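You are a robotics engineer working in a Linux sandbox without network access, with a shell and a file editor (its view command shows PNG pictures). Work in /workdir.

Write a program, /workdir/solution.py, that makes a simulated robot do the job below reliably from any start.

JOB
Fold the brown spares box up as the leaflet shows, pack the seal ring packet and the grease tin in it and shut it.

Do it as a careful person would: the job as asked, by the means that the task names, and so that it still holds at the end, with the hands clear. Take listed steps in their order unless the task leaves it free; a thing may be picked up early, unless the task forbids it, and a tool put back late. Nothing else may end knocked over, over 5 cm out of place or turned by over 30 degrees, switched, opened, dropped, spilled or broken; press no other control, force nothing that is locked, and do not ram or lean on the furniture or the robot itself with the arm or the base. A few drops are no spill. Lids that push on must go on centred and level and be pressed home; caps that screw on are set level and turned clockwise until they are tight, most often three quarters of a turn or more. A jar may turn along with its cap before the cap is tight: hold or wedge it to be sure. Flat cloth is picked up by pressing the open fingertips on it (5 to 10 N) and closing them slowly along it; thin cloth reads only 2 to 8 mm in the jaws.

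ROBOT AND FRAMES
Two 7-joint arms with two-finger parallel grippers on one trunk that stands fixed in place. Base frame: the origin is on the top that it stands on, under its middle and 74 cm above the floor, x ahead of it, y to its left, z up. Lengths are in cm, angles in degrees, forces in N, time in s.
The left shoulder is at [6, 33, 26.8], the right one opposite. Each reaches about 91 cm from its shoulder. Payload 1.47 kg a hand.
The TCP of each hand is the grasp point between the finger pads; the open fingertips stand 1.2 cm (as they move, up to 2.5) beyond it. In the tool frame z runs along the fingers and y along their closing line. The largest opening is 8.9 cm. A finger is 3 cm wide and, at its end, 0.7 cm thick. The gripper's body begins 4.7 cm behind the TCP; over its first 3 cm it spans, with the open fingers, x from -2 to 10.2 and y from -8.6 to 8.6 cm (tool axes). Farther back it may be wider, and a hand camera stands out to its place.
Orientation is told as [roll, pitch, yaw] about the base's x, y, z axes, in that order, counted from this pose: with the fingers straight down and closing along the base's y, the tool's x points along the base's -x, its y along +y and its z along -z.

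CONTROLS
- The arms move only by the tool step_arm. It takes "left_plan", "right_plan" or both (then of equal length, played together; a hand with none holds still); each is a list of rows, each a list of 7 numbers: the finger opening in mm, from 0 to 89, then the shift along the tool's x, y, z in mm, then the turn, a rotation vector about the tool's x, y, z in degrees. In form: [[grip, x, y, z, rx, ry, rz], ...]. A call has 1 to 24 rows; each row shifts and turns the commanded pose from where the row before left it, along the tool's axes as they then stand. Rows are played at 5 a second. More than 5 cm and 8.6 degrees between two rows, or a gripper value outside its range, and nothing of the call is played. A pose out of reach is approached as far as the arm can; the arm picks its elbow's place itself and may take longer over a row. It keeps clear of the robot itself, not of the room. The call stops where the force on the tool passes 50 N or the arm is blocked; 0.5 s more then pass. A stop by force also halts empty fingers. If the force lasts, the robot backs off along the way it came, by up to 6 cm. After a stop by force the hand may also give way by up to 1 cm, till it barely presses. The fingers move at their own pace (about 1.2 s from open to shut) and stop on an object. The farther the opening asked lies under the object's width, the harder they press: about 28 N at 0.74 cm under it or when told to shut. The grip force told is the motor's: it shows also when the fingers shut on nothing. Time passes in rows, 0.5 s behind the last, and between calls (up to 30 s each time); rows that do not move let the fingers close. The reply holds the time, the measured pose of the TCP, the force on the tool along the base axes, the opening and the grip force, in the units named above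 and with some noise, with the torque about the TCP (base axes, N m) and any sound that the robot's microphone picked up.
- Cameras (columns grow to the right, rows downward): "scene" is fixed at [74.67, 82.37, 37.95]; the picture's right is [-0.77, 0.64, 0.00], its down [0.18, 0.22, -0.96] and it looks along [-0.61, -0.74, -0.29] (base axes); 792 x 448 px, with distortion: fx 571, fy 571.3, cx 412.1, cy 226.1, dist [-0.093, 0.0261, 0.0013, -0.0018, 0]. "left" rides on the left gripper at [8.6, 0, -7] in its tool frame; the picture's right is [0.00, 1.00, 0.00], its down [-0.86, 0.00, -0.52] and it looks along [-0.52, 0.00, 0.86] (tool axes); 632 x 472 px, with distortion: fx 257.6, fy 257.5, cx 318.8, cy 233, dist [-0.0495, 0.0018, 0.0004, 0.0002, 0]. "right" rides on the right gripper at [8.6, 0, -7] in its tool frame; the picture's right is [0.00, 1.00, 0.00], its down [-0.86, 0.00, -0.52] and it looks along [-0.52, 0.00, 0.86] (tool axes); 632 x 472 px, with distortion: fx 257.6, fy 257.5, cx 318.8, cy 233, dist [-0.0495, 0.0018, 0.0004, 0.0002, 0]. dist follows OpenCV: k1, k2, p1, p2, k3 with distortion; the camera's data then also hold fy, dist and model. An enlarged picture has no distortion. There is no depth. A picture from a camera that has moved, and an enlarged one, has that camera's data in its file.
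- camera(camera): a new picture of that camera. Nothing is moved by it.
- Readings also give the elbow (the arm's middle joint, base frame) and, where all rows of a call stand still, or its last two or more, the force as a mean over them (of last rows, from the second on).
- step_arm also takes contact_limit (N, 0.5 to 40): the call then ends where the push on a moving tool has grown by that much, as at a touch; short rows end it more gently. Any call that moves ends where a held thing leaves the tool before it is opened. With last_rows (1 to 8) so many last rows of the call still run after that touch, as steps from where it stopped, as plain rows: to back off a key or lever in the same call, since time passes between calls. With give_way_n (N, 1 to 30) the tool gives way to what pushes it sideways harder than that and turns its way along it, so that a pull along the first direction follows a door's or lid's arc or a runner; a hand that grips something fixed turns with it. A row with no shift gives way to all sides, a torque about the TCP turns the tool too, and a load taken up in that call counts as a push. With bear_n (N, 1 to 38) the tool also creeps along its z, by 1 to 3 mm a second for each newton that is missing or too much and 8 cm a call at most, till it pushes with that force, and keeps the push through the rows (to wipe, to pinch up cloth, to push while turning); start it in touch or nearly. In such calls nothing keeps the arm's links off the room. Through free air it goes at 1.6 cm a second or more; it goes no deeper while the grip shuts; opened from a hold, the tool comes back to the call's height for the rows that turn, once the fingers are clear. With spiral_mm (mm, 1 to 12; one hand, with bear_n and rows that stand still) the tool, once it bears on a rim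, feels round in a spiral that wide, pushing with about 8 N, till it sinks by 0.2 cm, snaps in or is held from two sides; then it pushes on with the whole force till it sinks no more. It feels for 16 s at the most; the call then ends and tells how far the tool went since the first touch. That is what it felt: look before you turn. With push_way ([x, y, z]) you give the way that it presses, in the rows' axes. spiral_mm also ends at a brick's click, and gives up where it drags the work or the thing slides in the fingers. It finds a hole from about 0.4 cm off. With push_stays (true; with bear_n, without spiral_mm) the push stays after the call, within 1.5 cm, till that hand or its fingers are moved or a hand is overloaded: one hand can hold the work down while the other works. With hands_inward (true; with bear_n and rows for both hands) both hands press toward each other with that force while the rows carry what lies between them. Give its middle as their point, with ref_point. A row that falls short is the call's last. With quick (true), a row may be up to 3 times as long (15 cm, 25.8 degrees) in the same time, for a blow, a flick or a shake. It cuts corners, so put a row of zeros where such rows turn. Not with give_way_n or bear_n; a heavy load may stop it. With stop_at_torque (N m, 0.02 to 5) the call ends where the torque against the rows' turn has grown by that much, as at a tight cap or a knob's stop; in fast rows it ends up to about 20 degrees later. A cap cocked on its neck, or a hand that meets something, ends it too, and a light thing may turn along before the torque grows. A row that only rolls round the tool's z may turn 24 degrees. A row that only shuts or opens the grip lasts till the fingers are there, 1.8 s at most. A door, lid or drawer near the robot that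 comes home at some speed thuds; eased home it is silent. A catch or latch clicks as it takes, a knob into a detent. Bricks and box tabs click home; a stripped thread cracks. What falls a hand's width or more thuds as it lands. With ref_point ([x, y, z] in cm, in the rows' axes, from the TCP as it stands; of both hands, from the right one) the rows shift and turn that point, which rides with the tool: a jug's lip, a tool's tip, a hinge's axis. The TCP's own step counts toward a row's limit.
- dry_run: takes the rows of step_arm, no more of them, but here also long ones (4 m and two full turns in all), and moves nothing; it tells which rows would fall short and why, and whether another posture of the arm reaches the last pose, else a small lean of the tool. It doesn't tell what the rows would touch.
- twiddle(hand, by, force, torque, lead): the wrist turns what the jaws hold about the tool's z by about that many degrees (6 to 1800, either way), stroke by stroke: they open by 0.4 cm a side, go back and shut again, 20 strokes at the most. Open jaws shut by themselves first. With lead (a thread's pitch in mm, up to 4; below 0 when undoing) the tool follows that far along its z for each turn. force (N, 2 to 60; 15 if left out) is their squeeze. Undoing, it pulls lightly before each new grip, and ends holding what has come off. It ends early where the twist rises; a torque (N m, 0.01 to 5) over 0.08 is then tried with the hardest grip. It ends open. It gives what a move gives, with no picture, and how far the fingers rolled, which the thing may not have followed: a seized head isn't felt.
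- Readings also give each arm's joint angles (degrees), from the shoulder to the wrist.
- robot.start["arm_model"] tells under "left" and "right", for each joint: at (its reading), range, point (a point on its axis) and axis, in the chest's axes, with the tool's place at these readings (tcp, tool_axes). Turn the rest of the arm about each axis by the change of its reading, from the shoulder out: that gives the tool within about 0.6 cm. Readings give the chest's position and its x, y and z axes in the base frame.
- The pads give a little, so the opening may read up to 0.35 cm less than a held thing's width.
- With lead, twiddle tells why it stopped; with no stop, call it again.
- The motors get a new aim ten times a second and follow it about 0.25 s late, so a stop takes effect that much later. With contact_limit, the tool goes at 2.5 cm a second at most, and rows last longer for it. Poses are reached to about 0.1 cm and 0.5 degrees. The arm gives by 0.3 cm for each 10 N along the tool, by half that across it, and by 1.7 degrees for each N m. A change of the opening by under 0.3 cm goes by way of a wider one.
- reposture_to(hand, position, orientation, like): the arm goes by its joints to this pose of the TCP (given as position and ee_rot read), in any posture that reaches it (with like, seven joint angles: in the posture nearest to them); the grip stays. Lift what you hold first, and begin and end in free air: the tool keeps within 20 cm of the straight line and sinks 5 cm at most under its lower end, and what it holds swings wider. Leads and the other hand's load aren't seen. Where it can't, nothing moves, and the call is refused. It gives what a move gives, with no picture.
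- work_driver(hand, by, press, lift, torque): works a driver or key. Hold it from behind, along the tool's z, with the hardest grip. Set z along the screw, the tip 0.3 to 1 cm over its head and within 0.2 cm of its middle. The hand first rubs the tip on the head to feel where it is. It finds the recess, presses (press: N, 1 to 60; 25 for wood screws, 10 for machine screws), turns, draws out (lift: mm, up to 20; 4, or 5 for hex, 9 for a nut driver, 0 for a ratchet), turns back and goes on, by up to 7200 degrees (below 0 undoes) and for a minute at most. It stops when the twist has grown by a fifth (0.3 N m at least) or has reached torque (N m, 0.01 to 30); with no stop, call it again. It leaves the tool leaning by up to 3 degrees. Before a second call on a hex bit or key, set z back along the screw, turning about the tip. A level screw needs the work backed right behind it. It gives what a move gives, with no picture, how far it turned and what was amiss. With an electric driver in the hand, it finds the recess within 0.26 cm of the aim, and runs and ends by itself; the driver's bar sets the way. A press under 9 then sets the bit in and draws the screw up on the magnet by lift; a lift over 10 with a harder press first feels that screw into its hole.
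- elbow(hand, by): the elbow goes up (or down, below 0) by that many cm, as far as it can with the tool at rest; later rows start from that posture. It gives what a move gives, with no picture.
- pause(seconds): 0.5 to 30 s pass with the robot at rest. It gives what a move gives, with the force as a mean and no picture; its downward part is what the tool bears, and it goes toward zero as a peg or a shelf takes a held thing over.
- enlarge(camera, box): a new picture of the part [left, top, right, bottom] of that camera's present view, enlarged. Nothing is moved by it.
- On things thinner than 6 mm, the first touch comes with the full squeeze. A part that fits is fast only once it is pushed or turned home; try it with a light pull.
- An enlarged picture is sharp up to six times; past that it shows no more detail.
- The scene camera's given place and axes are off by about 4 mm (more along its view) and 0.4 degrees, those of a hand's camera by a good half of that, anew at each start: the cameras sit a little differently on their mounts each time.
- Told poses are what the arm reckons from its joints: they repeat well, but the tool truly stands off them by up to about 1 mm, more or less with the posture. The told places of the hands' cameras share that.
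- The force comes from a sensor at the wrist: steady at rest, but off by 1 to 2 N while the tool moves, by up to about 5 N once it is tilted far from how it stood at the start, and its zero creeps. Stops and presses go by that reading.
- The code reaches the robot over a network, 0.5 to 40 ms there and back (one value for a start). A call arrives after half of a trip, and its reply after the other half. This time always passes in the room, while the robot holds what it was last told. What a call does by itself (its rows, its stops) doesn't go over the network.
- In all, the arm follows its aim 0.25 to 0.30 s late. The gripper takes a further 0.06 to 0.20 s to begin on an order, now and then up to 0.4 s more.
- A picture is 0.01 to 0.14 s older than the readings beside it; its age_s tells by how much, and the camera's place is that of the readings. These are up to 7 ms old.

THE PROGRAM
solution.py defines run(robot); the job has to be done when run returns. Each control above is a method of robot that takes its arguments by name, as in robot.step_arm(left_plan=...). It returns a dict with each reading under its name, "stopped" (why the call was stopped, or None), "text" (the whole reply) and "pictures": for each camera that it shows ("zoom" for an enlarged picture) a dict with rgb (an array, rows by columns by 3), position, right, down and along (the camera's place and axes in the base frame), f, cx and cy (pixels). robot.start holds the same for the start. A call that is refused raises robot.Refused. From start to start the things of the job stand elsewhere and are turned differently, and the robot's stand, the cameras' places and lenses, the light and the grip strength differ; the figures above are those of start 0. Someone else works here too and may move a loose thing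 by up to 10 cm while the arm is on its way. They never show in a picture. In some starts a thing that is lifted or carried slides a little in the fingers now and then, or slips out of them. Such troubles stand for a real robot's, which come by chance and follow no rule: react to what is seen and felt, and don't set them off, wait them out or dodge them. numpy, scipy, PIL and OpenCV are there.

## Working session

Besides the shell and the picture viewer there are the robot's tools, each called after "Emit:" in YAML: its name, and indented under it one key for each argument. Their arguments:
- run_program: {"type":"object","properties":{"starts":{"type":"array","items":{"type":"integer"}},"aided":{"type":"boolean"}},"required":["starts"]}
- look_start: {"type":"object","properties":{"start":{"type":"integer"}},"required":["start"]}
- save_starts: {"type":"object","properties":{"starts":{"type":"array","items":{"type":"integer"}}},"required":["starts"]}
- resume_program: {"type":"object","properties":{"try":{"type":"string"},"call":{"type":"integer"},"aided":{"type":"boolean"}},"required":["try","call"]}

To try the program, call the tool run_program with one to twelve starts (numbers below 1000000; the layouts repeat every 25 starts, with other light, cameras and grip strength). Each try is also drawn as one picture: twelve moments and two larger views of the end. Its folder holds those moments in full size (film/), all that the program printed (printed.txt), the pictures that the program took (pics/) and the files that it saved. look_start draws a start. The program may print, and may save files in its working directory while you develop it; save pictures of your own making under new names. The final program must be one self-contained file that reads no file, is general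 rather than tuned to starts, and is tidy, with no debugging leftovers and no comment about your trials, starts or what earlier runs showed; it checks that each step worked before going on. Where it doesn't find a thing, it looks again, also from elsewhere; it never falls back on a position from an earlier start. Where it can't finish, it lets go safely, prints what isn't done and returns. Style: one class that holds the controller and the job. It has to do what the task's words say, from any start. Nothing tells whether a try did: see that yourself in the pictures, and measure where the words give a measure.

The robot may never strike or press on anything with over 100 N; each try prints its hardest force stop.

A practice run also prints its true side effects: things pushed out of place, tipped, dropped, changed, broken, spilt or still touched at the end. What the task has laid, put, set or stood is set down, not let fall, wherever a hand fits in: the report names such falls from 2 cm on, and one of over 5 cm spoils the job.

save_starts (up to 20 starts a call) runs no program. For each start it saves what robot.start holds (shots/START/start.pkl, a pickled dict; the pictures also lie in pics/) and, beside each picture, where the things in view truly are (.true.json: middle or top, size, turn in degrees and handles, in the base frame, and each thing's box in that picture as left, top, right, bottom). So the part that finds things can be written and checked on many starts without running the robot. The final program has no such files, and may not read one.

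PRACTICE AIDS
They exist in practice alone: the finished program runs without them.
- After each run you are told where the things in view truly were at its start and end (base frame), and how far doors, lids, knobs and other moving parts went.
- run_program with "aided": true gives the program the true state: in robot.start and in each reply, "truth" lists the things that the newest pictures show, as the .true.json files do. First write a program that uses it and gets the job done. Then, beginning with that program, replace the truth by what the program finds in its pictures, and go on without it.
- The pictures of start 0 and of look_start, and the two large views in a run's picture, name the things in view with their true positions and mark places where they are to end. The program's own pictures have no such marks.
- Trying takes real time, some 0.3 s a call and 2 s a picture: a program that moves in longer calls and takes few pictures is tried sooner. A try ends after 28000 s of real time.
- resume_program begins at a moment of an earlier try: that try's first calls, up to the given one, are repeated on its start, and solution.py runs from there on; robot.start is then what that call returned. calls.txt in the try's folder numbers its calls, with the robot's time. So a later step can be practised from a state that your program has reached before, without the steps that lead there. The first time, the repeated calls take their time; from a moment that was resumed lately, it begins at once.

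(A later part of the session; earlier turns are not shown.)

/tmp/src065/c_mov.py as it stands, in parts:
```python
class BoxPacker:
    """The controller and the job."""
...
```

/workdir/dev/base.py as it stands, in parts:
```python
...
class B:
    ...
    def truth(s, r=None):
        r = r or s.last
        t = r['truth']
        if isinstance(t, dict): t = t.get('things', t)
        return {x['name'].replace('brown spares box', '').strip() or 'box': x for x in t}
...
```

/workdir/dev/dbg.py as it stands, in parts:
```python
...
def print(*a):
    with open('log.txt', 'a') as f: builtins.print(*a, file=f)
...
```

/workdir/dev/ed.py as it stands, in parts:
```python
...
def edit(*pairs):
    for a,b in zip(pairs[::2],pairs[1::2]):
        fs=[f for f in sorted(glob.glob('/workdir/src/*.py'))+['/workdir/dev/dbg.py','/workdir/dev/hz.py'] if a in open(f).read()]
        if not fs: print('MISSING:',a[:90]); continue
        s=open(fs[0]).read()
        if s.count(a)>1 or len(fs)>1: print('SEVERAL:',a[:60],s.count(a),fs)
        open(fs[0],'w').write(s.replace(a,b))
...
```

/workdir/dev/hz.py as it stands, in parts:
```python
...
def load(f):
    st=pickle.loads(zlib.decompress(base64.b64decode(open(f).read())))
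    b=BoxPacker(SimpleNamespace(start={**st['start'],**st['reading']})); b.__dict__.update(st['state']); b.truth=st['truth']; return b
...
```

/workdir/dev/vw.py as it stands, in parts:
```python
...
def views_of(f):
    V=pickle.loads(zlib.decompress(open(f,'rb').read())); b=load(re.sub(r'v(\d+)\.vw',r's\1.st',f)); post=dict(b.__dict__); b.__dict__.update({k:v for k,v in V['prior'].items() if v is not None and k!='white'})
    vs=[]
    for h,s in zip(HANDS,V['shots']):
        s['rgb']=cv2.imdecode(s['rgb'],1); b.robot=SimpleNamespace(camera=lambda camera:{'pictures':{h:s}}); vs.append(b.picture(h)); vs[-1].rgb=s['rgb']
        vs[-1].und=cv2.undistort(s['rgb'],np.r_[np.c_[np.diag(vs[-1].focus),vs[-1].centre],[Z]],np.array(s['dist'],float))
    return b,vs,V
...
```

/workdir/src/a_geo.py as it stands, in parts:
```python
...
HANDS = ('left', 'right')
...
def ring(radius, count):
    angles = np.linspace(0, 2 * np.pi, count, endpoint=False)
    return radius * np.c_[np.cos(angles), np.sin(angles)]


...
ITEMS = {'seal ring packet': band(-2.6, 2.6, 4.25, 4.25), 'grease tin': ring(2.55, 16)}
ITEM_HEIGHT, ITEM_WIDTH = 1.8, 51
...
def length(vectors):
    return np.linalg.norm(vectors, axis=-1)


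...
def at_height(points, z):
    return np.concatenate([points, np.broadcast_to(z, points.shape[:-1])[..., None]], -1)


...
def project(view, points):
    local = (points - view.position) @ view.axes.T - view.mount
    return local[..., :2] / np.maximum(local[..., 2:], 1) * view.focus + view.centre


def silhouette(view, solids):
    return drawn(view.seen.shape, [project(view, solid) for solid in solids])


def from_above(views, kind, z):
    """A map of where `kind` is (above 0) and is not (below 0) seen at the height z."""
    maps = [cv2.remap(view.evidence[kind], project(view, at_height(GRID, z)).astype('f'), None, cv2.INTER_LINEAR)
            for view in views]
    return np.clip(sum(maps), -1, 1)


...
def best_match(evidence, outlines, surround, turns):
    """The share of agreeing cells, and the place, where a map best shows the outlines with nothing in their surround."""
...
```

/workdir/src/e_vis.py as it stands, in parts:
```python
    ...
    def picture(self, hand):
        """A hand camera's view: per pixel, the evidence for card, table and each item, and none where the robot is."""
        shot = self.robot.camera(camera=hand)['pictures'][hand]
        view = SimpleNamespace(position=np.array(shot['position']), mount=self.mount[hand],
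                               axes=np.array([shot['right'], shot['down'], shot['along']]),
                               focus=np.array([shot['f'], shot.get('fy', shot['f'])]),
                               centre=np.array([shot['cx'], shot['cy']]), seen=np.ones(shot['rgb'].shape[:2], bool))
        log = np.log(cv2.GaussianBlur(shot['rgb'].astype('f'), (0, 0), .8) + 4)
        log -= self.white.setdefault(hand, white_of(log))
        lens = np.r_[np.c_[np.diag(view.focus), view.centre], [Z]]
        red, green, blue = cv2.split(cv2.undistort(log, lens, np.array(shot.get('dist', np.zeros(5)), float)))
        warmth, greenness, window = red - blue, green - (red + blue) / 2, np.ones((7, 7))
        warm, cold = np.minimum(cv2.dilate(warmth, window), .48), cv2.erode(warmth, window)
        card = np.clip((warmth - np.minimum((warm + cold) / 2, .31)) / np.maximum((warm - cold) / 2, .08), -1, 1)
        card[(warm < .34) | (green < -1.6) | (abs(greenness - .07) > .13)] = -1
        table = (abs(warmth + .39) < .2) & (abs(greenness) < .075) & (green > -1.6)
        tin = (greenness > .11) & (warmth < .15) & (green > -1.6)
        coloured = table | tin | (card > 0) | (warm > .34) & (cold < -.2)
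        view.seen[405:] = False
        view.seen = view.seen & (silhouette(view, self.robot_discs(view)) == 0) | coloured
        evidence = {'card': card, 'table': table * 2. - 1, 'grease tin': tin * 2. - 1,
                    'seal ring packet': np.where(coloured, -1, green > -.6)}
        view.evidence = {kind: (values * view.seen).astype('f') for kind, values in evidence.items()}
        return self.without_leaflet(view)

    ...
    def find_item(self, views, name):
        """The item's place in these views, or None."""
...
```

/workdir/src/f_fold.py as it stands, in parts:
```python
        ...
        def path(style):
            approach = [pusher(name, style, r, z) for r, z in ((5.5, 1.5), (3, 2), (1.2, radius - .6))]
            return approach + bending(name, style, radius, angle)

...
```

```bash
cd /workdir && cat src/g_pack*; cat dev/dbg.py | head -120
```

```text
    # ---- Packing ----

    def in_box_frame(self, place):
        axes, origin = self.frame(self.place)
        return np.r_[(place[:2] - origin[:2]) @ axes[:2, :2], heading(turn(Z, place[2])[:, 0] @ axes)]

    def in_base_frame(self, place):
        axes, origin = self.frame(self.place)
        return np.r_[axes[:2, :2] @ place[:2] + origin[:2], heading(axes @ turn(Z, place[2])[:, 0])]

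    def free_spots(self, name):
        """The places in the tray that keep an item clear of the other one and of where the wings and the flap go in."""
        spots = [np.r_[placed(np.array([(7.2 - ITEMS[name].max(), aside)]), (0, 0, yaw))[0], yaw]
                 for yaw in (0, 90, 180, 270) for aside in (2, -2)]
        others = [placed(points_on(ITEMS[other]), self.in_box_frame(self.items[other])) for other in self.packed - {name}]
        gaps = [min([1.1] + [length(placed(ITEMS[name], spot)[:, None] - other).min() for other in others])
                for spot in spots]
        return [spot for spot, between_them in zip(spots, gaps) if between_them > max(gaps) - .2]

    def leeway(self, name, taken):
        """A map of how far an item would keep off these cells, the other item and all that isn't bare table."""
        others = [placed(ITEMS[other], place) for other, place in self.items.items() if other != name and place is not None]
        return distance_to(taken | covered(others) | ~self.table | ~self.bare) - ITEMS[name].max()

    def cramped(self, name, room):
        """Whether an item lies too near to where the robot stands to be taken with so much room."""
        return self.off_posts(placed(points_on(ITEMS[name]), self.items[name])).min() < (10 if room < ENOUGH else 4)

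    def draw_out(self, name):
        """Draws an item out into the open under the fingertips, since the open hand can't get round it where it lies."""
        at, start = self.items[name][:2], self.in_box_frame(self.items[name])
        ends = at + ring(7, 24)
        merit = self.off_posts(ends) + ends[:, 0] / 2 + np.minimum(0, self.leeway(name, self.swept(self.place)))[cells(ends)]
        merit[~self.table[cells(ends[:, None] + ring(4, 4))].all(1)] = -99
        pull = (self.in_box_frame(np.r_[ends[merit.argmax()], 0]) - start) * (1, 1, 0)
        away = self.in_box_frame(np.r_[at, heading(min(at - self.posts()[:, :2], key=length))])[2]
        top, ways = placed(ITEMS[name] * (1 - 1.3 / ITEMS[name].max(0)), start), []
        for (facing, share), lean, yaw in product(((heading(pull), 0), (away, 1)), (15, 30, 42), (90, -90)):
            outward = turn(Z, facing)[:2, 0]
            tips = np.r_[start[:2] + (top[(top @ outward).argmax()] - start[:2]) * share, ITEM_HEIGHT]
            pose = standing(tool(tips, facing + yaw, lean * outward))
            ways.append(Way(None, [pose, shifted(pose, pull)]))
        part, _ = yield [ways, self.idle()]
        self.press(part.hand, part.path[0], 6)
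        self.move({part.hand: [shifted(self.here(part.hand), pull)]}, contact_limit=12)

    def carry(self, name, spots):
        """Takes an item by its width and sets it down on one of the places that spots() gives."""
        def pose(place, yaw, lean, z, opening):
            grasp = tool(np.r_[place[:2] + (cos(yaw), sin(yaw)) * np.array(lean / 50), z], yaw,
                         (-lean * cos(yaw), -lean * sin(yaw)), ITEM_WIDTH)
            return shifted(grasp, Z * 1.5 * abs(sin(lean)))._replace(g=opening)

        x, y, _ = self.items[name]
        start, front, ways = self.in_box_frame(self.items[name]), self.in_box_frame(np.array([max(x, 21), y, 0])), []
        for lean, yaw in product((0, 15, -15, 30, 42), start[2] + np.arange(0, 360, 180 if len(ITEMS[name]) == 4 else 45)):
            ends = [(spot, spot[2] + flip) for spot in spots() for flip in (0, 180) if lean * cos(flip) >= 0]
            for spot, end in sorted(ends, key=lambda end: -cos(end[1] - yaw))[:4:2]:
                ways.append(Way(spot, [pose(start, yaw, lean, .3, 76), pose(start, yaw, lean, RIM + 2.5, ITEM_WIDTH),
                                       pose(front, yaw, lean, RIM + 2.5, ITEM_WIDTH),
                                       pose(spot, end, lean, RIM + 2.5, ITEM_WIDTH), pose(spot, end, lean, .6, ITEM_WIDTH)]))
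        part, _ = yield [ways, self.idle()]
        hand, (*way, end) = part.hand, [pose._replace(g=0) for pose in part.path[1:]]
        self.move({hand: part.path[:1]}, .3)
        self.carrying = True
        if abs(self.grip(hand, 0) - ITEM_WIDTH) > 7:
            raise RuntimeError('the grasp failed')
        self.items[name] = None
        self.move({hand: way}, 2.5)
        self.items[name] = self.in_base_frame(part.style)
        if self.move({hand: [shifted(end, Z * .5)]}, contact_limit=5):
            print(f'The {name} touched something on its way down.')
        else:
            self.zero[hand] = np.array(self.reading[f'{hand}_contact_force'])
            self.move({hand: [shifted(end, Z * -.5)]}, .1, contact_limit=3)
        self.grip(hand, ITEM_WIDTH + 12)

    def search(self, name):
        """Looks along the table till the item is found."""
        for x, y, pitch in (24, 18, 25), (24, 40, 20), (20, 50, 30), (27, 22, -10):
            if self.items[name] is None:
                self.engage([[Way(None, [self.local(tool(np.array([x, side, 30]), yaw, (pitch, 0), 89))]) for yaw in (0, 180)]
                             for side in (y, -y)])
                self.find_items([self.picture(hand) for hand in HANDS])
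        if self.items[name] is None:
            raise RuntimeError('it is nowhere to be seen')

    # ---- Moving the box ----

    def moved(self, pose, place):
        """A pose as it would stand if it went along with the box to another place."""
        (axes, origin), (new_axes, new_origin) = self.frame(self.place), self.frame(place)
        return Pose((new_axes @ pose.p + new_origin - origin) @ axes, axes.T @ new_axes @ pose.R, pose.g)

    def drag(self, place):
        """Drags the flat blank some way toward a place under both hands, which slip on it a little."""
        ends = np.array([(0, -3), (0, 25)])
        share = min(1, 12 / length(placed(ends, place) - placed(ends, self.place)).max())
        place, roles = self.place + (place - self.place) * share, []
        for out, rows in (-1, (-5, -14)), (1, (22, 8)):
            poses = [tool(np.array([u, v, CARD]), yaw) for u in (0, 4, -4, 7, -7) for v in rows for yaw in (out * 90, 0, 180)]
            paths = [[pose, shifted(pose, 1.25 * (self.moved(pose, place).p - pose.p))] for pose in poses]
            roles.append([Way(None, path) for path in paths if all(map(self.over_table, path))])
        parts = yield roles
        self.move({part.hand: [shifted(part.path[0], Z * .1)] for part in parts})
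        self.move({part.hand: [self.here(part.hand)] * 6 + [shifted(part.path[1], Z * .1)] for part in parts}, .8, bear_n=7)
        self.place = place

    def slide(self, place):
        """Takes the box by a side wall and slides it to a place."""
        ways = [Way(None, [astride, *(self.moved(astride, at) for at in np.linspace(self.place, place, 4))])
                for astride, _ in self.pinches(SIDES, (3, 0, 5.5, -3, -5.5), [0])]
        part, _ = yield [ways, self.idle()]
        self.pinch(part)
        self.move({part.hand: [pose._replace(g=0) for pose in part.path[2:]]}, 1.2)
        self.grip(part.hand, part.path[0].g)
        inside = {name: self.in_box_frame(self.items[name]) for name in self.packed}
        self.place = place
        self.items.update({name: self.in_base_frame(spot) for name, spot in inside.items()})

    def lying(self, points, places):
        """Points of the box frame in the base frame, with the box at a place or at each of many."""
        return at_height(placed(points * (self.mirror, 1, 1), places), points[:, 2])

    def card_off_posts(self, places, creases=()):
        """How far the raised card keeps off where the robot stands, with the box at these places."""
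        (x, y), angle = np.moveaxis(self.posts()[:, :2] - places[..., None, :2], -1, 0), places[..., 2:]
        posts = np.stack([(x * cos(angle) + y * sin(angle)) * self.mirror, y * cos(angle) - x * sin(angle)], -1)
        return (KDTree(self.raised_points(creases)[:, :2]).query(posts)[0] - self.posts()[:, 2]).min(-1)

    def well_placed(self, places, creases, margin=0):
        """Whether at these places the box stands firmly on the table and is free to be folded."""
        free = self.card_off_posts(places, creases) > .4 + margin
        firm = self.table[cells(places[..., None, :2] + ring(5.5 + margin, 4))].all(-1)
        return free & firm

    def swept(self, place):
        """The map cells that the box passes over on its way to a place."""
        return covered(self.lying(self.box_points(), np.linspace(self.place, place, 5)))

    def clear_of(self, swept, name):
        at = self.items[name]
        return at is None or name in self.packed or distance_to(swept)[cells(placed(ITEMS[name], at))].min() > 2

    def likely_places(self, step):
        """The places that the box can be brought to, where it is well placed and the hands alone would have room."""
        def hand_fits(pose):
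            balls = self.lying(hand_balls(pose.g) @ pose.R.T + pose.p, places)
            room = (free_around(field, balls) - RADII[HAND]).min(1), gap(balls, RADII[HAND], fixed[:, :3], fixed[:, 3])
            return (np.minimum(*room) > ENOUGH) | (pose.p[2] > 30)

        height, card = self.heights(ITEMS), at_height(rim_of(self.box_points()), 0)
        field, off_things = distance_field(height), distance_to((height > 0) & (self.off_posts(GRID) > 0))
        fixed = np.concatenate([POLE_BALLS[:8]] + [self.body(hand)[:3] for hand in HANDS])
        places = np.array(list(product(np.arange(11, 36, .75), range(-45, 46, 3), range(-42, 43, 6)))) + Z * 90 * (1 - self.mirror)
        places = places[self.well_placed(places, step.creases, .7)]
        tight = min(.5, self.card_off_posts(self.place))
        for share in 1, .8, .6, .4, .2:
            on_the_way = self.place + (places - self.place) * share
            places = places[(self.card_off_posts(on_the_way) > tight) &
                            (off_things[cells(self.lying(card, on_the_way))].min(1) >= share)]
        for ways in filter(None, next(step.action())):
            places = places[np.any([np.all(list(map(hand_fits, way.path)), 0) for way in ways], 0)]
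        return places

    def better_place(self, step, room):
        """A place of the box where the arms have clearly more room for a step than here, or None."""
        here, best, places = self.place, (room + .5, None), self.likely_places(step)
        cost = abs(places - (24.5, -6 * self.mirror, 90 - 90 * self.mirror)) @ (.5, .3, .08) + abs(places - here) @ (.1, .1, .02)
        for name, at in self.items.items():
            if at is not None and name not in self.packed:
                cost += 1.5 * (length(self.lying(self.box_points()[::7], places) - at * (1, 1, 0)).min(1) < ITEMS[name].max() + 3)
        for _ in places[:16]:
            place = places[cost.argmin()]
            aside = [name for name in ITEMS if name in self.packed or not self.clear_of(self.swept(place), name)]
            self.place = place
            self.map_room(aside)
            room, self.place = self.prepare(step.action())[0], here
            cost += np.interp(abs(places - place) @ (.5, .3, .1), (0, .1, 2), (99, min(3, AMPLE - room), 0))
            if room > best[0]:
                best = room, place
            if room > 2 * ENOUGH:
                break
        self.map_room()
        return best[1]

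    def parking(self, name, swept):
        """Places on the bare table where an item is handy, and well out of the box's way."""
        off_tall = np.minimum(self.off_posts(GRID), distance_to(self.heights(ITEMS) > RIM))
        free = np.minimum(self.leeway(name, swept), off_tall - 5 - ITEMS[name].max())
        merit = (4 * np.minimum(free, 2.5) + np.minimum(distance_to(swept), 15) / 2 - length(GRID - self.items[name][:2]) / 25
                 - np.maximum(0, abs(GRID[..., 0] - 30) - 14) / 4 - np.maximum(0, length(GRID) - 52) / 3)
        spots = []
        for _ in range(2):
            spots.append(GRID.reshape(-1, 2)[merit.argmax()])
            merit -= 3 * (length(GRID - spots[-1]) < 15)
        return [self.in_box_frame(np.r_[spot, yaw]) for spot in spots for yaw in (0, 90, 180, 270)]

    def move_box(self, place):
        """Clears the items out of the way and brings the box to a place."""
        swept = self.swept(place)
        steps = [Step(f'set the {name} aside', partial(self.clear_of, swept, name),
                      partial(self.carry, name, partial(self.parking, name, swept)), item=name)
                 for name in sorted(ITEMS, key=lambda name: self.items[name] is not None and self.cramped(name, 0))]
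        action = partial(self.slide if self.folded(SIDES, 33) else self.drag, place)
        self.work(steps + [Step('move the box', lambda: (abs(self.place - place) < (.9, 1.2, 3)).all(), action)], 9)


import pickle, time, base64, zlib, builtins, traceback
np.set_printoptions(precision=1, suppress=True, linewidth=200)
def print(*a):
    with open('log.txt', 'a') as f: builtins.print(*a, file=f)
def short(n): return {'flap':'FL','front wall':'FW','far wing':'fG','near wing':'nG'}.get(n) or ''.join(w[0] if w in('far','near') else w[0].upper() for w in n.split())
KEEP='squared white mount place mirror angle creased locked clicks items packed leaflet table unknown bare'.split()
class Counting:
    def __init__(s, robot, n): s.r, s.n, s.truth, s.shots = robot, n, {}, []; s.start, s.Refused = robot.start, robot.Refused
    def __getattr__(s, name):
        def call(**kw):
            s.n += 1
            try: r = getattr(s.r, name)(**kw)
            except s.Refused as e: s.n -= 1; print('   refused', s.n, kw.get('hand'), np.round(kw.get('like',0)), str(e)[:70]); raise
            t = r.get('truth') or []
            for x in (t.get('things') if isinstance(t, dict) else t): s.truth[x['name'].replace('brown spares box', '').strip() or 'box'] = x
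            for k, x in s.truth.items():
                if 'centre' in x and 'now' not in x and k not in ('box', 'inside', *ITEMS):
                    c = np.r_[x['centre'], x.get('yaw', 0) / 5]; o = s.__dict__.setdefault('was', {}).setdefault(k, c)
                    if abs(c - o).max() > .25: print('   BUMP', s.n, k, c - o, name, kw.get('hand'), *[np.array(q[h + '_joint angles']) for h in HANDS if kw.get('hand', h) == h for q in (s.__dict__.get('last', s.start), r) if 'left_position' in q]); s.was[k] = c
            if 'left_position' in r: s.last = r
            if r.get('stopped') and kw.get('contact_limit') != 3: print('   STOP', s.n, name, r['stopped'][:110], *[h[0] + str(np.array(r[h + '_contact_force'])) + 'z%.1f' % r[h + '_position'][2] for h in HANDS])
            if 'short' in r['text']: print('   SHORT', s.n, [l[-75:] for l in r['text'].split('\n') if 'short' in l][:1])
            for l in r['text'].split('\n'):
                if 'heard' in l: print('   ', l)
            if name == 'camera': s.shots.append(r['pictures'][kw['camera']])
            return r
        return call
class Dbg(BoxPacker):
    def __init__(s, robot):
        st = pickle.loads(zlib.decompress(base64.b64decode(STATE))) if STATE else None
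        r = Counting(robot, st['n'] if st else 0)
        if st: r.start = {**st['start'], **st['reading'], **{k:v for k,v in robot.start.items() if k!='arm_model'}}
        BoxPacker.__init__(s, r); s.inside = False; s.t0=time.time()
        if st: s.__dict__.update({k:v for k,v in st['state'].items() if v is not None})
        s.resumed = bool(st)
        if st and 'creased' not in st['state']:
            s.creased = {n for n in PANELS if s.angle[n] > 60}; s.robot.truth = st['truth']; s.angle.update(s.true_angles())
    def true_angles(s):
        T = s.robot.truth; m = {'far': 'right', 'near': 'left'} if s.mirror > 0 else {'far': 'left', 'near': 'right'}
        name = lambda n: ' '.join(m.get(w, {'wing': 'lid wing', 'flap': 'lid flap'}.get(w, w)) for w in n.split())
        A = {n: T[name(n)]['now'] for n in PANELS if name(n) in T}; A['base'] = T.get('box', {}).get('tilt', 0)
        if 'back wall' in A: A['back wall'] -= A['base']
        return A if T else {}
    def true_place(s):
        T = s.robot.truth
        if 'back wall' not in T: return np.full(3, np.nan)
        a = heading(T['back wall']['axis']); a = (a + 90) % 360 - 90
        return np.r_[placed(np.array([[0, -9.65]]), np.r_[T['back wall']['pivot'][:2], a])[0], a]
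    def report(s):
        A = s.true_angles(); T = s.robot.truth; old = getattr(s, 'old', {})
        show = [n for n in PANELS if (abs(A.get(n, s.angle[n]) - old.get(n, (0,0))[0]) > 3 or abs(s.angle[n] - old.get(n, (0,0))[1]) > 6)]
        s.old = {**old, **{n: (A.get(n, s.angle[n]), s.angle[n]) for n in show}}
        items = [n[0] + ('?' if p is None else str(p[:2] - T[n]['centre'][:2])) for n, p in s.items.items() if p is None or n in T and length(p[:2] - T[n]['centre'][:2]) > .5]
        print('  #%d t%.0f' % (s.robot.n, s.reading['t']), s.place, 'err', s.place - s.true_place(), ' '.join('%s=%.0f/%.0f' % (short(n), s.angle[n], A.get(n, np.nan)) for n in show), *items)
        keep = lambda d: {k: v for k, v in d.items() if k not in ('pictures', 'truth')}
        open('s%d.st' % s.robot.n, 'wb').write(base64.b64encode(zlib.compress(pickle.dumps(dict(n=s.robot.n, start=keep(s.robot.start), reading=keep(s.reading), truth=T, state={k: getattr(s, k, None) for k in KEEP})))))
    def survey(s):
        if s.resumed: return s.white or s.inspect(())
        BoxPacker.survey(s); print('table', GRID[s.table].min(0), GRID[s.table].max(0), 'leaflet', s.leaflet, list(s.items.values())); s.report()
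    def inspect(s, *a):
        s.inside = False; prior = pickle.loads(pickle.dumps({k: getattr(s, k, None) for k in KEEP}))
        try: BoxPacker.inspect(s, *a)
        finally:
            s.report()
            shots=[{**x,'rgb':cv2.imencode('.jpg',x['rgb'],[cv2.IMWRITE_JPEG_QUALITY,97,cv2.IMWRITE_JPEG_SAMPLING_FACTOR,cv2.IMWRITE_JPEG_SAMPLING_FACTOR_444])[1]} for x in s.robot.shots[-2:]]; s.robot.shots.clear()
            open('v%d.vw' % s.robot.n, 'wb').write(zlib.compress(pickle.dumps(dict(prior=prior, creases=a, shots=shots, angles=s.true_angles(), place=s.true_place()))))
    def attempt(s, step, may_move):
        s.count = getattr(s, 'count', Counter()); s.count[step.label] += 1
        if step.label == UNTIL or str(s.count.total() - 1) == UNTIL or s.count[step.label] > (20 if 'move' in step.label else 5 if step.item else 3) or s.robot.n > 1250: raise SystemExit
        print(step.label.upper()); s.label = step.label; BoxPacker.attempt(s, step, may_move)
    def fit_box(s, *a):
        r = BoxPacker.fit_box(s, *a); s.fits = getattr(s, 'fits', [])[:3] + [r[0]]; return r
    def plan(s, *a):
        r = BoxPacker.plan(s, *a); s.last_room = r[0]; return r
    def better_place(s, step, room):
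        t = time.time(); p = BoxPacker.better_place(s, step, room); print('  room %.1f -> ' % room, p, '%.1f %.0fs' % (s.last_room, time.time() - t)); return p
    def undisturbed(s, step):
        n, p, b = s.robot.n + 2, s.place, s.items.get(step.item); s.fits = []; r = BoxPacker.undisturbed(s, step); a = s.items.get(step.item)
        if not r: print('  disturbed', n, s.fits[0] - p, *([a if a is None else a - b] if step.item else []))
        return r
    def descend(s, parts, step):
        print('  room %.1f' % s.last_room, [(p.hand[0], p.style[0] if isinstance(p.style,tuple) and callable(p.style[-1]) else p.style) for p in parts]); r = BoxPacker.descend(s, parts, step); s.inside = r; s.seen = s.true_angles()
        return r
    def move(s, paths, *a, **kw):
        try: return BoxPacker.move(s, paths, *a, **kw)
        finally:
            if s.inside:
                A = s.true_angles(); ch = [n for n in A if abs(A[n] - s.seen.get(n, 0)) > 2]; s.seen.update({n: A[n] for n in ch})
                print('     .', s.robot.n, *[h[0] + str(s.force(h)) for h in HANDS if h in paths or length(s.force(h)) > 2], *['g%.1f' % s.measured(h).g for h in paths if s.measured(h).g > 1], ' '.join('%s=%.0f' % (short(n), A[n]) for n in ch), s.true_place() - s.place if A else '')
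def run(robot):
    b = Dbg(robot)
    try: b.run()
    except SystemExit: pass
    except Exception: print(traceback.format_exc()[-900:])
    print('END t%.0f real %.0f cpu %.0f'%(b.reading['t'],time.time()-b.t0,time.process_time()))
```

```bash
cd /workdir && ls runs/067_start20 runs/067_start20/pics | head -40; cat /tmp/t2.py; cat dev/hz.py; cat dev/mk; nproc
```

```text
runs/067_start20:
calls.txt
film
film.png
log.txt
pics
printed.txt
s16.st
solution.py

runs/067_start20/pics:
000_left.json
000_left.png
000_right.json
000_right.png
000_scene.json
000_scene.png
009_left.json
009_left.png
010_right.json
010_right.png
019_left.json
019_left.png
020_right.json
020_right.png
import sys; sys.path.insert(0,'/workdir/dev')
from hz import *
ims=[]
for r in sys.argv[1:]:
    sts=sorted(int(re.findall(r's(\d+)\.st',f)[0]) for f in glob.glob(f'/workdir/runs/{r}/s*.st'))
    b=load(f'runs/{r}/s{sts[0]}.st'); T=load(f'runs/{r}/s{sts[-1]}.st').truth; H=b.heights(())
    im=np.dstack([b.bare*160+b.table*60,np.minimum(H*7,255),b.unknown*120]).astype('u1')
    for n,x in T.items():
        if 'now' not in x and 'size' in x and n!='inside':
            w,d=np.array(x['size'][:2])/2; cv2.polylines(im,[((placed(band(-d,d,w,w),np.r_[x['centre'][:2],x['yaw']])-CORNER)/CELL)[:,::-1].astype(np.int32)],True,(255,255,255))
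    print(r,[(n,x['centre'][:2],x['size'][2]) for n,x in T.items() if 'now' not in x and n not in ('inside','box','leaflet',*ITEMS)])
    ims.append(np.pad(im[::-1,::-1],((2,2),(2,2),(0,0)),constant_values=255))
cv2.imwrite('/tmp/a.png',np.vstack([np.hstack(ims[i:i+4]) for i in range(0,len(ims),4)]))
import glob,json,pickle,sys,time,os
os.environ['OMP_NUM_THREADS']=os.environ['OPENBLAS_NUM_THREADS']='1'
exec(''.join(open(f).read() for f in sorted(glob.glob('/workdir/src/*.py'))))
np.set_printoptions(precision=1,suppress=True,linewidth=190)
def make(k):
    T={x['name']:x for f in glob.glob('/workdir/shots/%d/pics/*.true.json'%k) for x in json.load(open(f))['things']}
    b=BoxPacker(SimpleNamespace(start=pickle.load(open('/workdir/shots/%d/start.pkl'%k,'rb'))))
    P=lambda n:np.r_[T[n]['centre'][:2],T[n]['yaw']] if n in T else np.r_[25,-30*b.mirror,0.]
    b.place=P('brown spares box'); b.mirror=np.sign(cos(b.place[2])); b.place[2]=(b.place[2]+90)%360-90
    b.items={n:P(n) for n in ITEMS}
    if 'leaflet' in T: l=P('leaflet'); b.leaflet=np.r_[placed(np.array([[0,-9.6]]),l)[0],l[2]]; far=b.leaflet[0]+21
    else: b.leaflet=np.r_[b.place[0]-27,b.place[1],90]; far={1:37,2:37,4:37,10:37,20:37,22:37,23:37,6:42,7:27,15:27}.get(k,32)
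    b.table=(GRID[...,0]<far)&(GRID[...,1]*b.mirror>-{15:75,20:67,2:52,6:52,10:52,24:70}.get(k,47 if far>35 else 42)); b.unknown=(GRID[...,1]*b.mirror>46)&((GRID[...,0]>28)&(far>45)|(GRID[...,0]<-5)&(GRID[...,1]>55))
    return b
AFTER={1:dict.fromkeys(SIDES,50),3:dict.fromkeys(SIDES,86),7:{**dict.fromkeys(FRONT_EARS+BACK_EARS,88),**dict.fromkeys(SIDES,80)},8:dict.fromkeys(SIDES,86),9:dict.fromkeys(SIDES+FRONT,90),13:dict.fromkeys(WINGS,48),15:dict.fromkeys(WINGS,92),16:{'flap':77}}
def advance(b,i):
    b.angle.update(AFTER.get(i+1,{})); b.locked=i>=9
    if i==16:
        n='seal ring packet'; s=b.free_spots(n)[2]; A,o=b.frame(b.place); b.items[n]=np.r_[A[:2,:2]@s[:2]+o[:2],b.place[2]+90]; b.packed.add(n)
if __name__=='__main__':
  for k in map(int,sys.argv[1:]):
    b=make(k); out=[]; t=time.time()
    for i,s in enumerate(b.steps()):
        b.map_room([s.item]); out.append(b.plan(next(s.action()))[0]); advance(b,i)
    print('%2d'%k,' '.join('%4.1f'%x if x>-5 else '  --' for x in out),b.place,'%.0fs'%(time.time()-t),flush=True)
import zlib,base64
def load(f):
    st=pickle.loads(zlib.decompress(base64.b64decode(open(f).read())))
    b=BoxPacker(SimpleNamespace(start={**st['start'],**st['reading']})); b.__dict__.update(st['state']); b.truth=st['truth']; return b
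def why(b,h,q=None,field=None):
    q=b.posture(h) if q is None else q; B=b.body(h,q); out=[]
    def near(A,C,ia=0):
        d=length(A[:,None,:3]-C[:,:3])-A[:,3:]-C[:,3]; i,j=np.unravel_index(d.argmin(),d.shape); return '%.1f(%d,%d)'%(d.min(),i+ia,j)
    f=free_around(b.room if field is None else field,B[5:,:3])-B[5:,3]
    print(h,q[0],'other',near(B[5:],b.body(OTHER[h]),5),'pole',near(B[5:],POLE_BALLS,5),'wrist',near(B[WRIST],B[UPPER_ARM],22),'hand',near(B[HAND],B[UPPER_ARM],29),'field %.1f(%d)'%(f.min(),f.argmin()+5))
#!/bin/bash
# dev/mk [until-label | max attempts] [state-file] [extra.py]   |   dev/mk final
cd /workdir; cat src/*.py > solution.py
if [ "$1" != final ]; then echo "UNTIL='$1'; STATE='$( [ -n "$2" ] && cat $2)'" >> solution.py; cat dev/dbg.py $3 >> solution.py; fi
python3 -m py_compile solution.py
2
```

```bash
cd /workdir && ls -d runs/06* runs/05[5-9]* | tr '\n' ' '; cat runs/067_start20/pics/009_left.json; cat > dev/sv.py <<'E'
import sys; sys.path.insert(0,'/workdir/dev')
from hz import *
def shot(f):
    j=json.load(open(f[:-4]+'.json')); j['rgb']=cv2.imread(f)[...,::-1].copy(); return j
def survey(r):
    sts=sorted(int(re.findall(r's(\d+)\.st',f)[0]) for f in glob.glob(f'/workdir/runs/{r}/s*.st'))
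    o=load(f'/workdir/runs/{r}/s{sts[0]}.st'); b=BoxPacker(o.robot); b.truth=o.truth
    fs=[f for f in sorted(glob.glob(f'/workdir/runs/{r}/pics/*.png')) if '/000_' not in f]
    it=iter(fs); b.views=[]
    b.robot.camera=lambda camera:{'pictures':{camera:shot(next(it))}}
    def look(*a,**k):
        v=[b.picture(h) for h in HANDS]; b.views+=v; return v
    b.look=look; b.survey(); return b
E
```

```text
runs/055_start10 runs/056_start10 runs/057_start0 runs/057_start10 runs/057_start14 runs/057_start16 runs/057_start18 runs/057_start2 runs/057_start20 runs/057_start6 runs/058_start10 runs/059_start0 runs/059_start10 runs/059_start14 runs/059_start16 runs/059_start18 runs/059_start2 runs/059_start20 runs/059_start6 runs/060_start0 runs/060_start1 runs/060_start18 runs/060_start2 runs/060_start20 runs/060_start4 runs/060_start5 runs/060_start8 runs/061_start3 runs/062_start3 runs/063_start1 runs/063_start18 runs/063_start2 runs/063_start20 runs/063_start3 runs/063_start5 runs/063_start8 runs/063_start9 runs/064_start1 runs/065_start0 runs/065_start11 runs/065_start13 runs/065_start15 runs/065_start17 runs/065_start21 runs/065_start7 runs/065_start9 runs/066_start7 runs/067_start15 runs/067_start20 runs/067_start24 runs/067_start9 {"position": [28.16, 20.14, 47.61], "right": [0.0023, 1.0, -0.0002], "down": [0.9978, -0.0023, -0.0674], "along": [-0.0674, 0.0001, -0.9978], "f": 257.6, "cx": 318.8, "cy": 233.0, "fy": 257.5, "dist": [-0.0495, 0.0018, 0.0004, 0.0002, 0], "model": "radial", "age_s": 0.03}
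```

```bash
cd /workdir && cat > /tmp/t3.py <<'E'
import sys; sys.path.insert(0,'/workdir/dev')
from sv import *
ims=[]
for r in sys.argv[1:]:
    b=survey(r); print(r,len(b.views),b.items,{n:b.truth[n]['centre'] for n in ITEMS if n in b.truth})
    for n in ITEMS:
        o=ITEMS[n]; ev=from_above(b.views,n,ITEM_HEIGHT)*b.table
        print('  ',n,best_match(ev,[o],[o*1.4],range(0,180,10)))
    fs=[f for f in sorted(glob.glob(f'/workdir/runs/{r}/pics/*.png')) if '/000_' not in f][:4]
    ims.append(np.hstack([cv2.resize(cv2.imread(f),None,fx=.7,fy=.7) for f in fs]))
cv2.imwrite('/tmp/a.png',np.vstack(ims))
E
python3 /tmp/t3.py 067_start20 067_start24 065_start11 065_start7
```

```text
067_start20 4 {'seal ring packet': array([ 18.5, -51.5, 145.5]), 'grease tin': None} {'seal ring packet': [18.4, -51.5, 0.9], 'grease tin': [25.7, -36.9, 0.9]}
   seal ring packet (np.float32(0.85853475), array([ 19., -51., 140.]))
   grease tin (np.float32(0.40250564), array([ 25.5, -36.5,  40. ]))
067_start24 4 {'seal ring packet': None, 'grease tin': None} {'seal ring packet': [-0.6, 46.9, 0.9], 'grease tin': [22.7, 45.8, 0.9]}
   seal ring packet (np.float32(0.38242188), array([ 41.5, -13.5,   0. ]))
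   grease tin (np.float32(0.5197039), array([23., 45., 50.]))
065_start11 4 {'seal ring packet': array([  3.9,  18.1, 104.5]), 'grease tin': None} {'seal ring packet': [4.1, 18.0, 0.9], 'grease tin': [16.7, 26.1, 0.9]}
   seal ring packet (np.float32(0.78498256), array([  4.,  18., 100.]))
   grease tin (np.float32(0.58765054), array([16.5, 26. , 30. ]))
065_start7 4 {'seal ring packet': array([ 13.9, -13.6, 168. ]), 'grease tin': array([ 14.6, -22.3,   5. ])} {'seal ring packet': [13.9, -13.6, 0.9], 'grease tin': [14.7, -22.1, 0.9]}
   seal ring packet (np.float32(0.81494015), array([ 14. , -13.5, 170. ]))
   grease tin (np.float32(0.8251244), array([ 14.5, -22. ,  30. ]))
```

View /tmp/a.png

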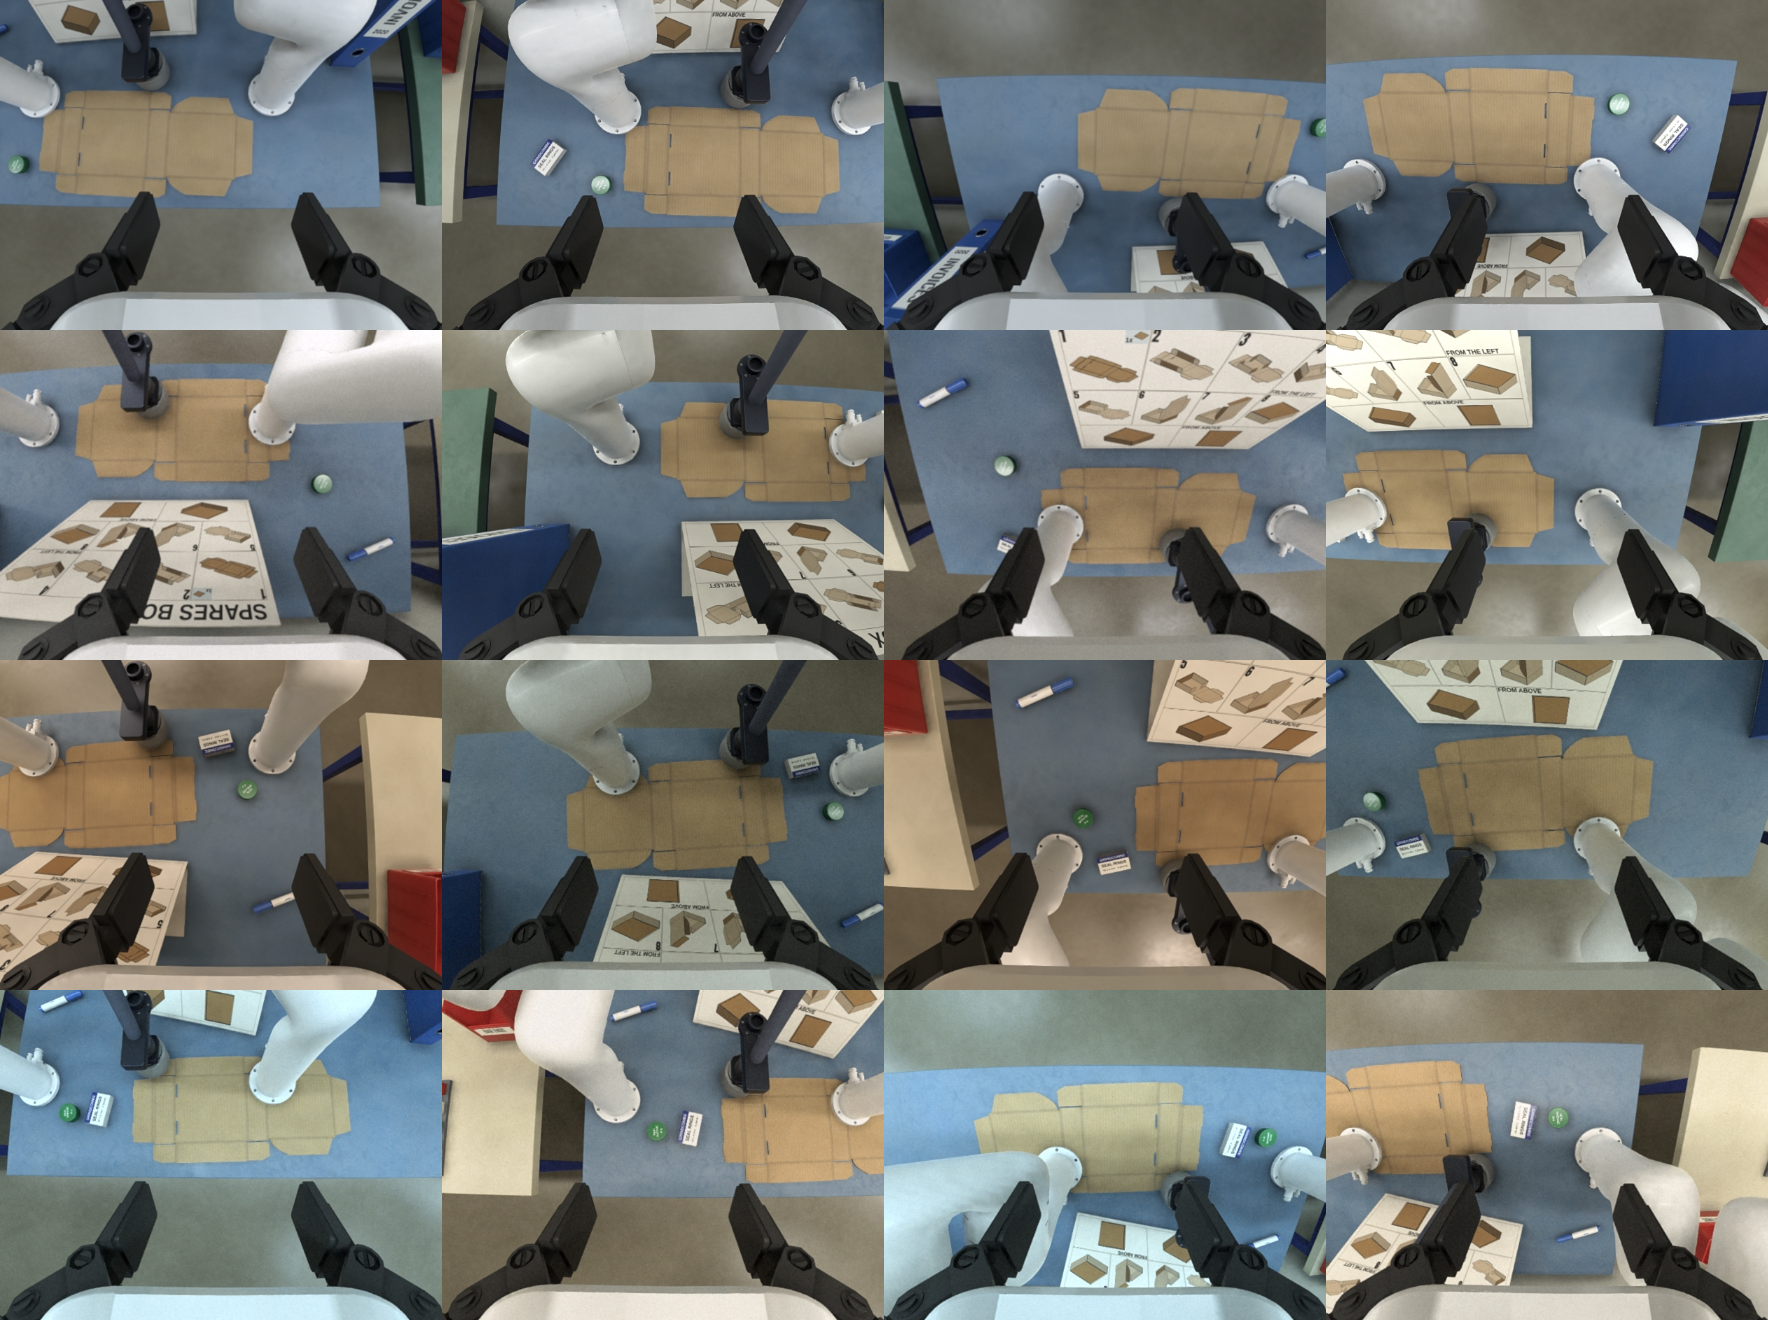

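```bash
cd /workdir && cat > /tmp/t4.py <<'E'
import sys; sys.path.insert(0,'/workdir/dev')
from sv import *
np.set_printoptions(precision=2)
ims=[]
for r in sys.argv[1:]:
    b=survey(r); c=np.r_[b.truth['grease tin']['centre'][:2],1.8]
    fs=[f for f in sorted(glob.glob(f'/workdir/runs/{r}/pics/*.png')) if '/000_' not in f][:4]
    for f,v,h in zip(fs,b.views,HANDS*2):
        u,w=project(v,c).astype(int)
        if not(20<u<612 and 20<w<400): continue
        rgb=shot(f)['rgb']; log=np.log(cv2.GaussianBlur(rgb.astype('f'),(0,0),.8)+4)-b.white[h]
        lens=np.r_[np.c_[np.diag(v.focus),v.centre],[Z]]; d=np.array(shot(f)['dist'],float)
        R,G,B=cv2.split(cv2.undistort(log,lens,d)); m=silhouette(v,[c+at_height(ring(2,12),0)])>0
        g=(G-(R+B)/2); print(r,h,'green',np.percentile(g[m],[5,25,50,75]),'warm',np.percentile((R-B)[m],[10,90]),'G',np.percentile(G[m],[10,90]))
        s=np.s_[w-20:w+20,u-20:u+20]
        ims.append(np.vstack([cv2.undistort(rgb,lens,d)[s][...,::-1],np.dstack([np.clip(g[s]*1000,0,255)]*3),np.dstack([(v.evidence[k][s]+1)*127 for k in ('table','grease tin','seal ring packet')])]))
cv2.imwrite('/tmp/a.png',cv2.resize(np.hstack(ims).astype('u1'),None,fx=3,fy=3,interpolation=0))
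E
python3 /tmp/t4.py 067_start20 067_start24 065_start11 065_start7
```

```text
067_start20 right green [0.04 0.05 0.07 0.1 ] warm [-0.07 -0.02] G [-0.15  0.15]
067_start20 right green [0.03 0.06 0.07 0.1 ] warm [-0.07 -0.02] G [0.01 0.25]
067_start24 left green [0.07 0.1  0.12 0.17] warm [-0.1  -0.05] G [-0.48 -0.15]
067_start24 left green [0.05 0.06 0.1  0.13] warm [-0.09 -0.05] G [-0.44 -0.05]
065_start11 left green [0.16 0.2  0.24 0.29] warm [-0.14 -0.08] G [-0.44 -0.13]
065_start11 right green [0.07 0.08 0.09 0.13] warm [-0.09 -0.06] G [-0.37 -0.04]
065_start11 left green [0.22 0.3  0.46 0.5 ] warm [-0.22 -0.08] G [-0.75 -0.37]
065_start11 right green [0.06 0.07 0.09 0.14] warm [-0.09 -0.05] G [-0.34  0.01]
065_start7 left green [0.23 0.31 0.44 0.5 ] warm [-0.27 -0.09] G [-0.57 -0.25]
065_start7 right green [0.21 0.28 0.38 0.45] warm [-0.21 -0.1 ] G [-0.61 -0.3 ]
065_start7 left green [0.22 0.3  0.4  0.45] warm [-0.23 -0.09] G [-0.5 -0.2]
065_start7 right green [0.14 0.2  0.25 0.32] warm [-0.15 -0.08] G [-0.48 -0.17]
```

View /tmp/a.png

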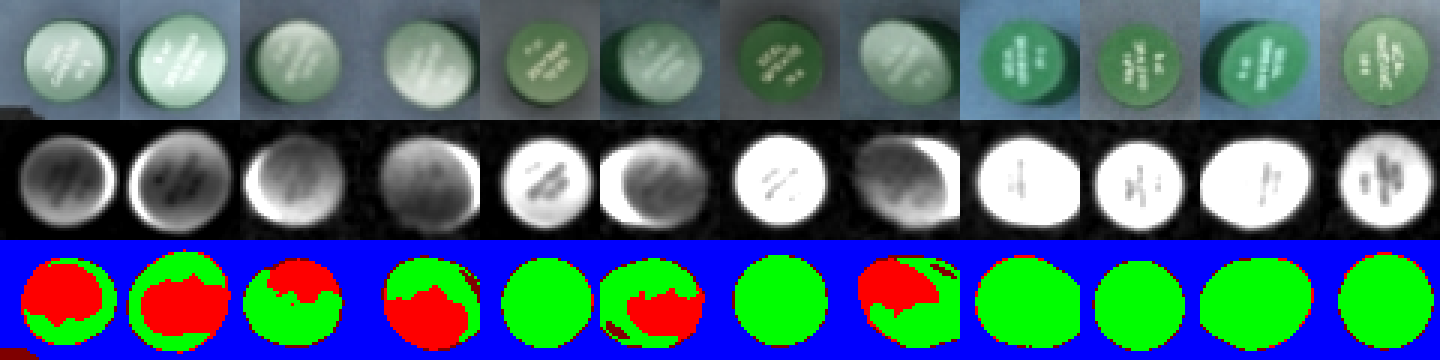

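```bash
cd /workdir && cat dev/vw.py | head -30; cat dev/ed.py
```

```text
import sys; sys.path.insert(0,'/workdir/dev')
from hz import *
def views_of(f):
    V=pickle.loads(zlib.decompress(open(f,'rb').read())); b=load(re.sub(r'v(\d+)\.vw',r's\1.st',f)); post=dict(b.__dict__); b.__dict__.update({k:v for k,v in V['prior'].items() if v is not None and k!='white'})
    vs=[]
    for h,s in zip(HANDS,V['shots']):
        s['rgb']=cv2.imdecode(s['rgb'],1); b.robot=SimpleNamespace(camera=lambda camera:{'pictures':{h:s}}); vs.append(b.picture(h)); vs[-1].rgb=s['rgb']
        vs[-1].und=cv2.undistort(s['rgb'],np.r_[np.c_[np.diag(vs[-1].focus),vs[-1].centre],[Z]],np.array(s['dist'],float))
    return b,vs,V
if __name__=='__main__':
    from vis import mont
    ims=[]
    for f in sys.argv[3:]:
        b,vs,V=views_of(f)
        for v in vs:
            im=v.und[:,:,::-1].copy()
            for m,c in ((v.evidence['card']>0,(0,255,0)),(~v.seen,(255,0,255))):
                cv2.drawContours(im,cv2.findContours(m.astype('u1'),cv2.RETR_LIST,cv2.CHAIN_APPROX_NONE)[0],-1,c,1)
            ims.append(im[:380,40:-40])
    mont(ims,'/tmp/a.png',int(sys.argv[1]),int(sys.argv[2]))
import glob,re
def edit(*pairs):
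    for a,b in zip(pairs[::2],pairs[1::2]):
        fs=[f for f in sorted(glob.glob('/workdir/src/*.py'))+['/workdir/dev/dbg.py','/workdir/dev/hz.py'] if a in open(f).read()]
        if not fs: print('MISSING:',a[:90]); continue
        s=open(fs[0]).read()
        if s.count(a)>1 or len(fs)>1: print('SEVERAL:',a[:60],s.count(a),fs)
        open(fs[0],'w').write(s.replace(a,b))
def method(name,new):
    for f in sorted(glob.glob('/workdir/src/*.py')):
        s=open(f).read()
        m=re.search(r'^( *)def '+name+r'\(.*?(?=^\1(def |# ----)|^class |^def |\Z)',s,re.S|re.M)
        if m: return open(f,'w').write(s[:m.start()]+(new.strip('\n')+'\n'*(2 if m[1] else 3) if new else '')+s[m.end():])
    print('MISSING:',name)
```

```bash
cd /workdir && cat > dev/it.py <<'E'
import sys; sys.path.insert(0,'/workdir/dev')
from vw import *
# item finding on stored views
res={n:[] for n in ITEMS}; bad=[]
for r in sys.argv[2:]:
    fs=sorted(glob.glob(f'{r}/v*.vw'),key=lambda f:int(re.findall(r'v(\d+)\.vw',f)[0]))[::int(sys.argv[1])]
    for f in fs:
        b,vs,V=views_of(f)
        for n in ITEMS:
            if n not in b.truth: continue
            c=np.array(b.truth[n]['centre']); p=b.find_item(vs,n)
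            vis=any(v.seen[int(np.clip(q[1],0,471)),int(np.clip(q[0],0,631))] and 15<q[0]<617 and 15<q[1]<400 for v in vs for q in [project(v,c)])
            e=np.nan if p is None else length(p[:2]-c[:2]); res[n].append((vis,e))
            if e>.6 or vis and p is None: bad.append((f[5:],n[0],round(e,1)))
for n,a in res.items():
    a=np.array(a); e=a[:,1]; print(n,len(a),'visible',a[:,0].sum(),'found',(e>=0).sum(),'err',np.nanpercentile(e,[50,90,99]).round(2).tolist())
print(*['%s:%s:%s'%x for x in bad])
E
(python3 dev/it.py 5 runs/065_* runs/063_* > /tmp/old.txt &) ; sleep 5; python3 - <<'E'
exec(open('dev/ed.py').read())
edit("""        tin = (greenness > .11) & (warmth < .15) & (green > -1.6)
""","""        greenish = (greenness > .04) & (warmth < .15) & (green > -1.6) & ~table
        tin = ndimage.binary_dilation(greenish & (greenness > .11), iterations=40, mask=greenish)  # its lid may glare
""")
E
time python3 dev/it.py 5 runs/065_* runs/063_*; cat /tmp/old.txt
```

```text
seal ring packet 107 visible 92.0 found 81 err [0.21, 0.32, 0.71]
grease tin 107 visible 89.0 found 81 err [0.21, 0.36, 0.61]
065_start0/v605.vw:g:nan 065_start11/v273.vw:s:nan 065_start11/v384.vw:s:nan 065_start11/v641.vw:s:nan 065_start13/v34.vw:g:nan 065_start13/v825.vw:s:nan 065_start13/v825.vw:g:nan 065_start15/v313.vw:g:nan 065_start17/v556.vw:s:nan 065_start17/v656.vw:s:nan 065_start17/v1056.vw:s:nan 065_start17/v1056.vw:g:nan 065_start21/v725.vw:s:nan 065_start21/v725.vw:g:nan 065_start7/v149.vw:g:nan 065_start9/v277.vw:s:nan 065_start9/v401.vw:s:nan 063_start18/v408.vw:s:0.7 063_start18/v661.vw:s:0.7 063_start18/v661.vw:g:0.6 063_start18/v1060.vw:s:0.7 063_start18/v1060.vw:g:0.6 063_start8/v1011.vw:s:nan 063_start8/v1011.vw:g:nan
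seal ring packet 107 visible 92.0 found 80 err [0.2, 0.32, 0.71]
grease tin 107 visible 89.0 found 72 err [0.22, 0.36, 0.54]
065_start0/v605.vw:g:nan 065_start11/v42.vw:g:nan 065_start11/v273.vw:s:nan 065_start11/v384.vw:s:nan 065_start11/v641.vw:s:nan 065_start13/v34.vw:g:nan 065_start13/v126.vw:g:nan 065_start13/v262.vw:g:nan 065_start13/v686.vw:g:nan 065_start13/v825.vw:s:nan 065_start13/v825.vw:g:nan 065_start15/v313.vw:g:nan 065_start17/v556.vw:s:nan 065_start17/v656.vw:s:nan 065_start17/v1056.vw:s:nan 065_start17/v1056.vw:g:nan 065_start21/v725.vw:s:nan 065_start21/v725.vw:g:nan 065_start7/v149.vw:g:nan 065_start9/v41.vw:g:nan 065_start9/v277.vw:s:nan 065_start9/v401.vw:s:nan 065_start9/v711.vw:g:nan 063_start1/v285.vw:g:nan 063_start18/v408.vw:s:0.7 063_start18/v661.vw:s:0.7 063_start18/v1060.vw:s:0.7 063_start20/v488.vw:g:nan 063_start8/v1011.vw:s:nan 063_start8/v1011.vw:g:nan 063_start9/v36.vw:s:nan 063_start9/v36.vw:g:nan
real	0m15.986s
user	0m15.795s
sys	0m0.368s
```

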